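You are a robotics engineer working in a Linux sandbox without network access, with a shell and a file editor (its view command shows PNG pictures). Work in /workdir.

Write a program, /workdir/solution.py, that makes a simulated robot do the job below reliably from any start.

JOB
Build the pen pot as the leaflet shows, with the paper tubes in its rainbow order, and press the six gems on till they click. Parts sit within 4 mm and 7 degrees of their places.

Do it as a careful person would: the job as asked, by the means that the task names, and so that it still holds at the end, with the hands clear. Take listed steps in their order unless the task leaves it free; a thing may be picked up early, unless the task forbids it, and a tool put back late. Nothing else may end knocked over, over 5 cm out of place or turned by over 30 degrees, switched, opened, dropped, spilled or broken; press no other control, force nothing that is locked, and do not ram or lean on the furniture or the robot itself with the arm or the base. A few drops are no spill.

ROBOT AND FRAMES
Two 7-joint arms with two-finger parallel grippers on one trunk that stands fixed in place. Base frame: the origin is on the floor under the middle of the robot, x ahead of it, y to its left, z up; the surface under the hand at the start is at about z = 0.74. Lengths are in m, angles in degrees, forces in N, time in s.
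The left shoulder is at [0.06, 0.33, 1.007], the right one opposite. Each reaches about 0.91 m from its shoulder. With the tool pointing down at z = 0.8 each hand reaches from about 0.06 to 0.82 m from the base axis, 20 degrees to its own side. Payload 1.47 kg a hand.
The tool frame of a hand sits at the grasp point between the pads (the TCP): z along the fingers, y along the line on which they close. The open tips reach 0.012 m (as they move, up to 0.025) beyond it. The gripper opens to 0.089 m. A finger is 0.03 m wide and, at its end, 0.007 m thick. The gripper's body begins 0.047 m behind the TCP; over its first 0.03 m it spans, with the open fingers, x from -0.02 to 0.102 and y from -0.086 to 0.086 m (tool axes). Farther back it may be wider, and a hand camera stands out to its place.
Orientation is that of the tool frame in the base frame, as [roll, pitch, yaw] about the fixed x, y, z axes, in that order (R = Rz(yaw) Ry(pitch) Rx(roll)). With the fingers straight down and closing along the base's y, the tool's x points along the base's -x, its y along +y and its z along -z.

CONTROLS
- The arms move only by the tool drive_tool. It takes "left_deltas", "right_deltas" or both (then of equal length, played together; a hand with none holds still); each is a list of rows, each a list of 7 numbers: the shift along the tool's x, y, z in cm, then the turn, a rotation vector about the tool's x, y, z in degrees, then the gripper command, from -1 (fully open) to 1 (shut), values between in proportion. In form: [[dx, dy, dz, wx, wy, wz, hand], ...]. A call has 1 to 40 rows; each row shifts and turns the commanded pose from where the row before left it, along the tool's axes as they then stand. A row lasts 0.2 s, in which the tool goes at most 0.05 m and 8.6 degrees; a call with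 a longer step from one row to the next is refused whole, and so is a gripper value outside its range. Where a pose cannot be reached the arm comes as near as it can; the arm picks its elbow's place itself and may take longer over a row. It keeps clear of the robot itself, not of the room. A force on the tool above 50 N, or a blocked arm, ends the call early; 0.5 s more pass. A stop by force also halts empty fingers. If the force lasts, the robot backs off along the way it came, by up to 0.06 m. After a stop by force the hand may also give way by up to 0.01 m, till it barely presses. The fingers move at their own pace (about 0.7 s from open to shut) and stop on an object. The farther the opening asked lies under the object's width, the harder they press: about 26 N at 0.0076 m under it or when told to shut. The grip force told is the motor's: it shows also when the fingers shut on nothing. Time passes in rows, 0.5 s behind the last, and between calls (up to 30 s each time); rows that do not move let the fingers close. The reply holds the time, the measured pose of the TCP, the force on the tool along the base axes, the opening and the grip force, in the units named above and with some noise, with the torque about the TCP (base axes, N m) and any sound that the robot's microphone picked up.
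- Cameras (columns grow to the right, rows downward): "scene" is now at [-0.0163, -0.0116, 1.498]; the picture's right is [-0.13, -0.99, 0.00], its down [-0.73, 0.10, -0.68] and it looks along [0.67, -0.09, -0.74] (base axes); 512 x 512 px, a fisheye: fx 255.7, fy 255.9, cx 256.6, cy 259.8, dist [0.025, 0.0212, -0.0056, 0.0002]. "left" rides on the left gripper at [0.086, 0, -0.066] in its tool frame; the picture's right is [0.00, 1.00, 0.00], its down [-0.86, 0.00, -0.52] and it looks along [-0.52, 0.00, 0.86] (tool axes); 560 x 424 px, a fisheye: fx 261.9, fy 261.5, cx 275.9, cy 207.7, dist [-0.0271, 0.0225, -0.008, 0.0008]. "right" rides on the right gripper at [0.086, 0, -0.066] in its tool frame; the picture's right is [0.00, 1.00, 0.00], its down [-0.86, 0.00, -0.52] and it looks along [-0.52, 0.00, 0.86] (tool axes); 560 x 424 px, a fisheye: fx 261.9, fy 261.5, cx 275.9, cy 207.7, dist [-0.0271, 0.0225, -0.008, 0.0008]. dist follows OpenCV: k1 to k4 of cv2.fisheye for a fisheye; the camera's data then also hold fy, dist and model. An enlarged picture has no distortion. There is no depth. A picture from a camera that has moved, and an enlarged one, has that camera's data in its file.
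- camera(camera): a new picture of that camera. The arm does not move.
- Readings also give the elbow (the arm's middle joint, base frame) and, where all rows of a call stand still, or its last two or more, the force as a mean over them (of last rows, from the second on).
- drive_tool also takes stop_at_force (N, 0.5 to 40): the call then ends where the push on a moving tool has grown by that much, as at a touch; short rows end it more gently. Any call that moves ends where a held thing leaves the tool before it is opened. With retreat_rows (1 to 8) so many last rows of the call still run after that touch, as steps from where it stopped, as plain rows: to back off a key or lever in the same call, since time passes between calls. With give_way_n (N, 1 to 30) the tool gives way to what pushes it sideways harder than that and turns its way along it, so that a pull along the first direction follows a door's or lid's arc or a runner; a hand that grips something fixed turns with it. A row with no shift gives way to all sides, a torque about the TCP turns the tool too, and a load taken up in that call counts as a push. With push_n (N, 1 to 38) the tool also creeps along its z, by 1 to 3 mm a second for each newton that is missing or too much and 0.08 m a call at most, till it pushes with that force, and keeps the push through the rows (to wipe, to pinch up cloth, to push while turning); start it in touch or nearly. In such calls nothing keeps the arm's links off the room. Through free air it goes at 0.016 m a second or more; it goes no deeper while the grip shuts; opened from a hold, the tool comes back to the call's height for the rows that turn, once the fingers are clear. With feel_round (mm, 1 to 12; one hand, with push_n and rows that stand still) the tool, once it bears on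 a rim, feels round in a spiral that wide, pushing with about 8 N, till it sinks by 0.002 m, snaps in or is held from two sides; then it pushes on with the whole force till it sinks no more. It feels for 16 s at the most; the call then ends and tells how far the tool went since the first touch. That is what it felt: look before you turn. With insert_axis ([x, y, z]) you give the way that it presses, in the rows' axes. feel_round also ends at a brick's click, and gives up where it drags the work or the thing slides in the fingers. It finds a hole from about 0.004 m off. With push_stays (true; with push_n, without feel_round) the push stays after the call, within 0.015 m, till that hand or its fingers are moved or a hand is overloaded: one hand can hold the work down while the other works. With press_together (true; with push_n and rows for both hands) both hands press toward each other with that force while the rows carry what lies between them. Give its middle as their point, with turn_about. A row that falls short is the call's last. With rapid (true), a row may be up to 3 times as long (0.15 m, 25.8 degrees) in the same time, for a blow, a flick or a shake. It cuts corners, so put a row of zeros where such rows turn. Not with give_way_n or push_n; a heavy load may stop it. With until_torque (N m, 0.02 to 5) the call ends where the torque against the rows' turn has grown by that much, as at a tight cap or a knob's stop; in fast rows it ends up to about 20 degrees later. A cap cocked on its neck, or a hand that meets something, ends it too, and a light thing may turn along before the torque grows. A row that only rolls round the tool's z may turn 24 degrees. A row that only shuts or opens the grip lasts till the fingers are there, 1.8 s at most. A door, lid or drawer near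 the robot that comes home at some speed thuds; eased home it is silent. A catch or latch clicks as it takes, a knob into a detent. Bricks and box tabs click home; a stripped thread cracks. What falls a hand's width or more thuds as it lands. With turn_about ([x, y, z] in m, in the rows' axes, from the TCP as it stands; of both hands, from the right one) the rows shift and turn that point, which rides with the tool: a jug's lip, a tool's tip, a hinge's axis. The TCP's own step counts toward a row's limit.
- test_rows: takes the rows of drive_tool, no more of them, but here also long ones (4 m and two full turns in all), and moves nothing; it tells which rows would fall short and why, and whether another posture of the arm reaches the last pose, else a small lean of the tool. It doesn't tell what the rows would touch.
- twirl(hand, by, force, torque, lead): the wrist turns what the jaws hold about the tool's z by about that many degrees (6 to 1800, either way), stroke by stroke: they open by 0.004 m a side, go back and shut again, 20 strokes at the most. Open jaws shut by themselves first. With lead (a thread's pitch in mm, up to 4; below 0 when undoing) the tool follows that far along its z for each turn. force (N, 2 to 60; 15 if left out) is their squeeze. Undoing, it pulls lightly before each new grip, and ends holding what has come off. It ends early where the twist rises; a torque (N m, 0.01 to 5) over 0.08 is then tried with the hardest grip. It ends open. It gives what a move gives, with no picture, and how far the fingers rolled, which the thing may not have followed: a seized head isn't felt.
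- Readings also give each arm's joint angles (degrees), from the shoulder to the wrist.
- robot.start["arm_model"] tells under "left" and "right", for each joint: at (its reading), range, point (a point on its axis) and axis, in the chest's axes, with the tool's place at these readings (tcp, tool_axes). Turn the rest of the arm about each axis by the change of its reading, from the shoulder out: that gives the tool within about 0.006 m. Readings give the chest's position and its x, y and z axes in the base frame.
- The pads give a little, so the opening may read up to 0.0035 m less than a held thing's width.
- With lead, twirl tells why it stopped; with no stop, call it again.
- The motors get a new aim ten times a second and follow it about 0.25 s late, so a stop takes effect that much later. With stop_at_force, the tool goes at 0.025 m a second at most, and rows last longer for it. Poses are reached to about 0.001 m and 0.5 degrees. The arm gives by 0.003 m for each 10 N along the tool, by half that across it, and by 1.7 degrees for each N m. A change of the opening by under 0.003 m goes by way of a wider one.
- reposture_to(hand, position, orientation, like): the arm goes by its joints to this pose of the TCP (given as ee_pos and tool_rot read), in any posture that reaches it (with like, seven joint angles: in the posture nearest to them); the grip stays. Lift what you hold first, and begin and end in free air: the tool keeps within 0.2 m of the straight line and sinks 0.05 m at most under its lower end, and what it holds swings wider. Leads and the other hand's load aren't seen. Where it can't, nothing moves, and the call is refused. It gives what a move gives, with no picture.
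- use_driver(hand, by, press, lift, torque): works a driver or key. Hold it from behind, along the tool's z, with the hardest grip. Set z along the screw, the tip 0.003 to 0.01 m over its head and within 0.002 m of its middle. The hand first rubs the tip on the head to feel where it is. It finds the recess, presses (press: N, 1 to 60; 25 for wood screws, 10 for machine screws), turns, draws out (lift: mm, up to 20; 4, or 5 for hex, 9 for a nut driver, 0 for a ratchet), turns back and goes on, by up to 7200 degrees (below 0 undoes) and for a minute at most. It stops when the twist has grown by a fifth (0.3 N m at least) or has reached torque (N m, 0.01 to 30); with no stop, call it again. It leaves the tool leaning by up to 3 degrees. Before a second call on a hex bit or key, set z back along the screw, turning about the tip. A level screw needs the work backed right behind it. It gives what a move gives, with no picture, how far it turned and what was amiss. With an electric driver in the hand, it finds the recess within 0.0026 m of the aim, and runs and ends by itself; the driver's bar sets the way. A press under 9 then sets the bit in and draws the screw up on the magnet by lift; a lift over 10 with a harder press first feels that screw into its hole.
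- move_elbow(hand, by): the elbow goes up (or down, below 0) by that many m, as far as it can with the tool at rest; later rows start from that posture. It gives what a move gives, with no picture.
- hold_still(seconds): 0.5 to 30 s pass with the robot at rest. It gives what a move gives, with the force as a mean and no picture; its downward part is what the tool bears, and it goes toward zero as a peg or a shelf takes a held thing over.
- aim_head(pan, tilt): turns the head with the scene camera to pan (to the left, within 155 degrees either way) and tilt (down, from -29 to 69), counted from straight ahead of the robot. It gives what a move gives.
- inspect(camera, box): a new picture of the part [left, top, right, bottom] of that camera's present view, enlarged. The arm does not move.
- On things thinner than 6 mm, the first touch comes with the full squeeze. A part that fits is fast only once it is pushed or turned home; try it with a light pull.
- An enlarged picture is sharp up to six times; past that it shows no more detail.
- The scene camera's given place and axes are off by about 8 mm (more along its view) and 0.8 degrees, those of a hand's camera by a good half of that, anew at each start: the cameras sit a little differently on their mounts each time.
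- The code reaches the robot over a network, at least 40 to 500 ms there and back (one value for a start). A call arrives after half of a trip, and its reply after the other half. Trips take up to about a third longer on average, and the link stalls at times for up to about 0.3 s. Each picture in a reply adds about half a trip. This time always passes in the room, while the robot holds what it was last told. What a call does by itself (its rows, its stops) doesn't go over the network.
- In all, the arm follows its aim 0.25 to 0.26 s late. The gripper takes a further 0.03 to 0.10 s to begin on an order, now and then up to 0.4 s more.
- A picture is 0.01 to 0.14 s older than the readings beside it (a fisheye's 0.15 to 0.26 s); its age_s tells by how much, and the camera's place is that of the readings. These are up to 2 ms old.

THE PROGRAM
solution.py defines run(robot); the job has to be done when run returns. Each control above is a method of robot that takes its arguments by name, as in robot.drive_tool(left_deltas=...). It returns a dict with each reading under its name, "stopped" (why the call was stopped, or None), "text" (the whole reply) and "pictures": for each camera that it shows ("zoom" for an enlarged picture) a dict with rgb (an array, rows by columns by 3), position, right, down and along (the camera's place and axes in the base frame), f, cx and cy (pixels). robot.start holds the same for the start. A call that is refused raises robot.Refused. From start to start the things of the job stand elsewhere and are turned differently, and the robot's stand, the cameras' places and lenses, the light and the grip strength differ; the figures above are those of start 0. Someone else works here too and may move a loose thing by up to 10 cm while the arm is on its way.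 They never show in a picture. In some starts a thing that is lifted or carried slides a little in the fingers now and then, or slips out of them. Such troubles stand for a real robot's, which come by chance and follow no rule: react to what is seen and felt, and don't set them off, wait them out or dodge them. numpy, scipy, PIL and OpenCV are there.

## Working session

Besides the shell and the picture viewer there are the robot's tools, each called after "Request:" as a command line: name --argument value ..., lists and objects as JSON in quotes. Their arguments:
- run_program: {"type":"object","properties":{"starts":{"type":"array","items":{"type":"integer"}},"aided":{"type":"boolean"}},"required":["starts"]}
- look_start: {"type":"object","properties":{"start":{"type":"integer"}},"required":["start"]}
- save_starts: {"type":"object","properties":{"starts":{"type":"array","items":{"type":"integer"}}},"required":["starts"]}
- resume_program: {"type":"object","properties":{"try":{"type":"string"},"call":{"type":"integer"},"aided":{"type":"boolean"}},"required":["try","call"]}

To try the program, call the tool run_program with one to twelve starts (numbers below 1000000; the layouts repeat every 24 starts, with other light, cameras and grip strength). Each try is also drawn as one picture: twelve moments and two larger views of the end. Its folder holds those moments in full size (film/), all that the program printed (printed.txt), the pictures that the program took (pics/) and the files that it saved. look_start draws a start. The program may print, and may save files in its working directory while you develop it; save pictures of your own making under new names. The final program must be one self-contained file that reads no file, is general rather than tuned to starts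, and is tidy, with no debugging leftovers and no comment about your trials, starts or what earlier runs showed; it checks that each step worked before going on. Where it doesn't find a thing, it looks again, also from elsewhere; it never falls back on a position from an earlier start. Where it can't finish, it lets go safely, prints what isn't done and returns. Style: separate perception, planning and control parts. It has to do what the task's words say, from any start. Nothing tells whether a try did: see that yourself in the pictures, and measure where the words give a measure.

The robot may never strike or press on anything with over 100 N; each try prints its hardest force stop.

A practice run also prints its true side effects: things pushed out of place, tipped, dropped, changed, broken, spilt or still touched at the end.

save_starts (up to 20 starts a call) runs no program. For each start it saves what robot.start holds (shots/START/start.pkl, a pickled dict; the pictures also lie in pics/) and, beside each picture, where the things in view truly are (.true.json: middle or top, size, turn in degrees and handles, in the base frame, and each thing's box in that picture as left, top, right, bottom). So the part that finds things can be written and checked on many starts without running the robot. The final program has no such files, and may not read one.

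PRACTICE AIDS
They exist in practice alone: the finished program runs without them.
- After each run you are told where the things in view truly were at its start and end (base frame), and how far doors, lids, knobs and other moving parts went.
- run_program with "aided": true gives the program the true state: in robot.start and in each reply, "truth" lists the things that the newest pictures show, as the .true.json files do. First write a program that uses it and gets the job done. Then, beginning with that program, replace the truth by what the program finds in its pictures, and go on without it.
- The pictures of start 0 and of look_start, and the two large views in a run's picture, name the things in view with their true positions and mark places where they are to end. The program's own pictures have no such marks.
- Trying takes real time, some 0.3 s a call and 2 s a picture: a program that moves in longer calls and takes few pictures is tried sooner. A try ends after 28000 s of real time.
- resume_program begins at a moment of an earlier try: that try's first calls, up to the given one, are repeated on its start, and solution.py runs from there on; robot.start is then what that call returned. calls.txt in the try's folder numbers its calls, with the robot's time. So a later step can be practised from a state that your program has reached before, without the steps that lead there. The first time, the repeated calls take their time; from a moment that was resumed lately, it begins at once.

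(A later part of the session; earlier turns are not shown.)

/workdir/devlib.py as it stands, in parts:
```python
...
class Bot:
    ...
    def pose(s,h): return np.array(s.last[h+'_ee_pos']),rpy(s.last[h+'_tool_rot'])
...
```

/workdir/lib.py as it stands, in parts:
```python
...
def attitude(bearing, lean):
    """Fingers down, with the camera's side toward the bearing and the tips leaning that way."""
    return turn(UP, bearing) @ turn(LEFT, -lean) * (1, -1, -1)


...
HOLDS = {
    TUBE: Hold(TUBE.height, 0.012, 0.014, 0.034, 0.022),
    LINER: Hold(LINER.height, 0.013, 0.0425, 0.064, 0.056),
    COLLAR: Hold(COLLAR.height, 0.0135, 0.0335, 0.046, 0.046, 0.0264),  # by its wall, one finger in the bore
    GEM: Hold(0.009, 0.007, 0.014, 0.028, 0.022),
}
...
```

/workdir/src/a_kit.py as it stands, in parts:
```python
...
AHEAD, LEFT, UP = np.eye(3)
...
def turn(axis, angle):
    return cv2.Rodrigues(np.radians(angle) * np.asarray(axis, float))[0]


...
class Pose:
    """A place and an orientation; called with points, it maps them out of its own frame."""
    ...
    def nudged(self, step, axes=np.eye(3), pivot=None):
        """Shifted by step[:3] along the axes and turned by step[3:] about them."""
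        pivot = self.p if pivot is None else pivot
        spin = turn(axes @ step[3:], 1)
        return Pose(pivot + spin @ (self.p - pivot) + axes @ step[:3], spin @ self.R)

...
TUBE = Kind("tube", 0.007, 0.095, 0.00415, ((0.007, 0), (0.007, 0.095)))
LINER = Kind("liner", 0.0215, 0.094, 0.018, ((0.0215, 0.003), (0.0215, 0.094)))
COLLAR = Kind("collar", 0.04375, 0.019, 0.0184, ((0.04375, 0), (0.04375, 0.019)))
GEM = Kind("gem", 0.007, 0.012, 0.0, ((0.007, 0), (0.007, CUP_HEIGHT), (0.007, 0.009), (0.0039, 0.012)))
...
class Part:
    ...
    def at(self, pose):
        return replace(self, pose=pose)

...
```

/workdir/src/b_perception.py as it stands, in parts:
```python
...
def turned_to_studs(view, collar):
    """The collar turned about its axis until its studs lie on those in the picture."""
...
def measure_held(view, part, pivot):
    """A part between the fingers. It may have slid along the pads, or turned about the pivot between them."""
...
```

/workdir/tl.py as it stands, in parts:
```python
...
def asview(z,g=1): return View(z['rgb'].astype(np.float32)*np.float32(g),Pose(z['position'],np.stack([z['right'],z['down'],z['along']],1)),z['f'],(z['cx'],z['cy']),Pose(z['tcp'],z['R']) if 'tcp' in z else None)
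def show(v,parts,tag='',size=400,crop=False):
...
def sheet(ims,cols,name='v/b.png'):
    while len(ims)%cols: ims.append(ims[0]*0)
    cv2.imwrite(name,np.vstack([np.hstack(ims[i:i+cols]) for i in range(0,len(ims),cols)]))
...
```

```bash
cd /workdir && cat > test_held.py <<'E'
from tl import *
L={n:pickle.load(open(f'runs/{n}_start1/log.pkl','rb')) for n in('006','012','013','014')}
def Ry(t): return turn(LEFT,t)
def held(kind,t,pad,local,spin=0):
    # part pose in tool frame: local point of part sits at pad
    R=attitude(0,t).T@turn(UP,spin); return Pose(np.array(pad)-R@local,R)
cases=[('006',2,TUBE,0,[0,0,.0252],[0,0,.084],0),('006',3,TUBE,0,[0,0,.0252],[0,0,.084],0),('006',12,TUBE,25,[-.008,0,.0252],[0,0,.084],0),('006',13,TUBE,25,[-.008,0,.0252],[0,0,.084],0),
('012',0,LINER,22,[-.004,0,.0238],[0,0,.084],0),('012',1,LINER,22,[-.004,0,.0238],[0,0,.084],0),
('013',3,COLLAR,20,[-.001,.0264,.0245],[0,0,.010],0),('013',4,COLLAR,20,[-.001,.0264,.0245],[0,0,.010],0),
('014',1,GEM,0,[0,0,.0252],[0,0,.002],0),('014',5,GEM,8,[0,0,.0252],[0,0,.0042],0),('014',9,GEM,0,[0,0,.0252],[0,0,.002],0)]
ims=[]
for n,i,k,t,pad,loc,sp in cases:
    v=asview(L[n][i][1],(1.02,.98,.82)); P=Part(k,'',v.tool@held(k,t,pad,loc)); piv=P.pose((0,0,HOLDS[k].level-.004))
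    if k is COLLAR: P=turned_to_studs(v,P)
    t0=time.time(); r=measure_held(v,P,piv); dt=time.time()-t0
    f=lambda q: f"{(q.top-r.top)*1000}{(q.pose.p-r.pose.p)*1000} {q.score:.2f}"
    print(n,i,k.name,'exp',f(P),'fit tilt %.1f sc %.2f'%(r.pose.tilt,r.score),round(dt,1))
    for d in([0,0,-.002,0,0,0],[0,0,-.005,0,0,0],[.002,0,0,0,0,0],[0,0,0,0,3,0],[0,0,-.002,0,-7,0]):
        q=measure_held(v,r.at(r.pose.nudged(np.array(d),v.tool.R,piv)),piv); print('      ',d,f(q))
    ims.append(show(v,[r],f'{n} {i}'))
sheet(ims,4)
E
python test_held.py
```

```text
006 2 tube exp [-1.5 -0.3  0.1][-1.6 -0.6  0.1] 0.00 fit tilt 0.3 sc 0.87 0.3
       [0, 0, -0.002, 0, 0, 0] [0.2 0.  0.1][0.1 0.  0.1] 0.86
       [0, 0, -0.005, 0, 0, 0] [0.2 0.  0.2][0.1 0.  0.2] 0.86
       [0.002, 0, 0, 0, 0, 0] [0.2 0.  0.1][0.1 0.  0.1] 0.86
       [0, 0, 0, 0, 3, 0] [ 0.1 -0.   0.1][0.  0.  0.1] 0.86
       [0, 0, -0.002, 0, -7, 0] [0.2 0.  0.1][0.1 0.  0.1] 0.86
006 3 tube exp [-1.6 -0.3  0. ][-2.2 -0.6  0. ] 0.00 fit tilt 0.4 sc 0.87 0.3
       [0, 0, -0.002, 0, 0, 0] [0.6 0.  0.5][0.2 0.  0.5] 0.89
       [0, 0, -0.005, 0, 0, 0] [0.6 0.  0.6][0.2 0.  0.6] 0.88
       [0.002, 0, 0, 0, 0, 0] [0.2 0.  0.2][0.1 0.  0.2] 0.88
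       [0, 0, 0, 0, 3, 0] [0.5 0.  0.5][0.2 0.  0.5] 0.89
       [0, 0, -0.002, 0, -7, 0] [0.6 0.  0.5][0.2 0.  0.5] 0.89
006 12 tube exp [-0.1 -0.4 -0.5][-0.4  0.4 -0.5] 0.00 fit tilt 0.5 sc 0.87 0.3
       [0, 0, -0.002, 0, 0, 0] [1.  0.1 2.4][ 0.4 -0.   2.4] 0.90
       [0, 0, -0.005, 0, 0, 0] [0.9 0.1 2. ][ 0.4 -0.   2. ] 0.92
       [0.002, 0, 0, 0, 0, 0] [0.3 0.  0.6][ 0.1 -0.   0.6] 0.86
       [0, 0, 0, 0, 3, 0] [0.9 0.1 1.9][ 0.3 -0.   1.9] 0.92
       [0, 0, -0.002, 0, -7, 0] [0.9 0.1 2. ][ 0.4 -0.   2. ] 0.92
006 13 tube exp [ 0.1 -0.3 -0.4][-1.2  0.2 -0.4] 0.00 fit tilt 0.8 sc 0.91 0.3
       [0, 0, -0.002, 0, 0, 0] [1.  0.1 2.4][ 0.4 -0.   2.4] 0.90
       [0, 0, -0.005, 0, 0, 0] [1.  0.1 2.3][ 0.4 -0.   2.3] 0.89
       [0.002, 0, 0, 0, 0, 0] [0.4 0.  0.7][ 0.1 -0.   0.7] 0.87
       [0, 0, 0, 0, 3, 0] [1.  0.1 2.3][ 0.4 -0.   2.2] 0.88
       [0, 0, -0.002, 0, -7, 0] [1.  0.1 2.3][ 0.4 -0.   2.3] 0.89
012 0 liner exp [ 0.6 -0.2  0.6][ 1.3 -0.3  0.6] 0.00 fit tilt 0.3 sc 0.89 0.3
       [0, 0, -0.002, 0, 0, 0] [-0.1 -0.  -0.4][-0.1  0.  -0.4] 0.90
       [0, 0, -0.005, 0, 0, 0] [-0.1 -0.  -0.4][-0.1  0.  -0.4] 0.90
       [0.002, 0, 0, 0, 0, 0] [-0.  -0.  -0.1][-0.   0.  -0.1] 0.90
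       [0, 0, 0, 0, 3, 0] [-0.1 -0.  -0.3][ 0.1  0.  -0.3] 0.89
       [0, 0, -0.002, 0, -7, 0] [-0.1 -0.  -0.4][-0.1  0.  -0.4] 0.90
012 1 liner exp [ 0.4 -0.5  0.7][ 0.8 -0.8  0.7] 0.00 fit tilt 0.5 sc 0.95 0.3
       [0, 0, -0.002, 0, 0, 0] [-0.   0.  -0.2][-0.   0.  -0.2] 0.95
       [0, 0, -0.005, 0, 0, 0] [-0.   0.  -0.2][-0.   0.  -0.2] 0.95
       [0.002, 0, 0, 0, 0, 0] [-0.   0.  -0.1][-0.   0.  -0.1] 0.95
       [0, 0, 0, 0, 3, 0] [-0.   0.  -0.2][-0.   0.  -0.2] 0.95
       [0, 0, -0.002, 0, -7, 0] [-0.   0.  -0.2][-0.   0.  -0.2] 0.95
013 3 collar exp [ 1.7 -0.1  0.3][1.6 0.2 0.3] 0.00 fit tilt 0.8 sc 0.69 0.4
       [0, 0, -0.002, 0, 0, 0] [-0.  -0.   0.2][0.1 0.  0.2] 0.70
       [0, 0, -0.005, 0, 0, 0] [-0.  -0.   0.2][0.1 0.  0.2] 0.69
       [0.002, 0, 0, 0, 0, 0] [ 0.  -0.   0.1][0.1 0.  0.1] 0.69
       [0, 0, 0, 0, 3, 0] [-0.  -0.   0.1][ 0.1 -0.   0.1] 0.68
       [0, 0, -0.002, 0, -7, 0] [-0.  -0.   0.2][0.  0.  0.2] 0.70
013 4 collar exp [ 1.7 -0.4  0.2][ 1.5 -0.1  0.2] 0.00 fit tilt 1.2 sc 0.81 0.4
       [0, 0, -0.002, 0, 0, 0] [ 0.  -0.   0.2][ 0.1 -0.   0.2] 0.80
       [0, 0, -0.005, 0, 0, 0] [ 0.  -0.   0.2][ 0.1 -0.   0.2] 0.80
       [0.002, 0, 0, 0, 0, 0] [ 0.  -0.   0.2][ 0.1 -0.   0.2] 0.80
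       [0, 0, 0, 0, 3, 0] [-0.  -0.   0.1][ 0.1 -0.   0.1] 0.80
       [0, 0, -0.002, 0, -7, 0] [ 0.  -0.   0.2][ 0.1 -0.   0.2] 0.80
014 1 gem exp [-0.1 -0.4 -0. ][-0.1 -0.4 -0. ] 0.00 fit tilt 0.1 sc 0.74 0.3
       [0, 0, -0.002, 0, 0, 0] [1.3 0.5 1.8][1.4 0.5 1.8] 0.72
       [0, 0, -0.005, 0, 0, 0] [0.6 0.2 1.1][1.  0.4 1.1] 0.73
       [0.002, 0, 0, 0, 0, 0] [0.2 0.1 0.2][0.1 0.1 0.2] 0.77
       [0, 0, 0, 0, 3, 0] [-0.3 -0.1  0.1][0.3 0.1 0.1] 0.74
       [0, 0, -0.002, 0, -7, 0] [12.3  4.5  6.2][5.1 1.9 8.9] 0.75
014 5 gem exp [ 0.3 -0.2 -1.2][ 0.  -0.3 -1.2] 0.00 fit tilt 1.8 sc 0.79 0.2
       [0, 0, -0.002, 0, 0, 0] [1.1 0.4 1.8][1.1 0.4 1.8] 0.79
       [0, 0, -0.005, 0, 0, 0] [0.  0.  0.1][0.1 0.  0.1] 0.79
       [0.002, 0, 0, 0, 0, 0] [0.1 0.  0.1][0.1 0.  0.1] 0.80
       [0, 0, 0, 0, 3, 0] [-0.3 -0.1 -0.1][ 0.1  0.1 -0.1] 0.75
       [0, 0, -0.002, 0, -7, 0] [0. 0. 0.][0. 0. 0.] 0.79
014 9 gem exp [ 0.1 -0.6 -0. ][ 0.1 -0.6 -0. ] 0.00 fit tilt 0.1 sc 0.72 0.2
       [0, 0, -0.002, 0, 0, 0] [0.1 0.5 0.7][0.1 0.7 0.7] 0.82
       [0, 0, -0.005, 0, 0, 0] [0.1 0.6 0.8][0.2 0.8 0.8] 0.82
       [0.002, 0, 0, 0, 0, 0] [0.  0.2 0.2][0.  0.2 0.2] 0.76
       [0, 0, 0, 0, 3, 0] [0.1 0.5 0.7][0.1 0.7 0.7] 0.82
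       [0, 0, -0.002, 0, -7, 0] [0.1 0.4 0.5][0.1 0.4 0.5] 0.80
```

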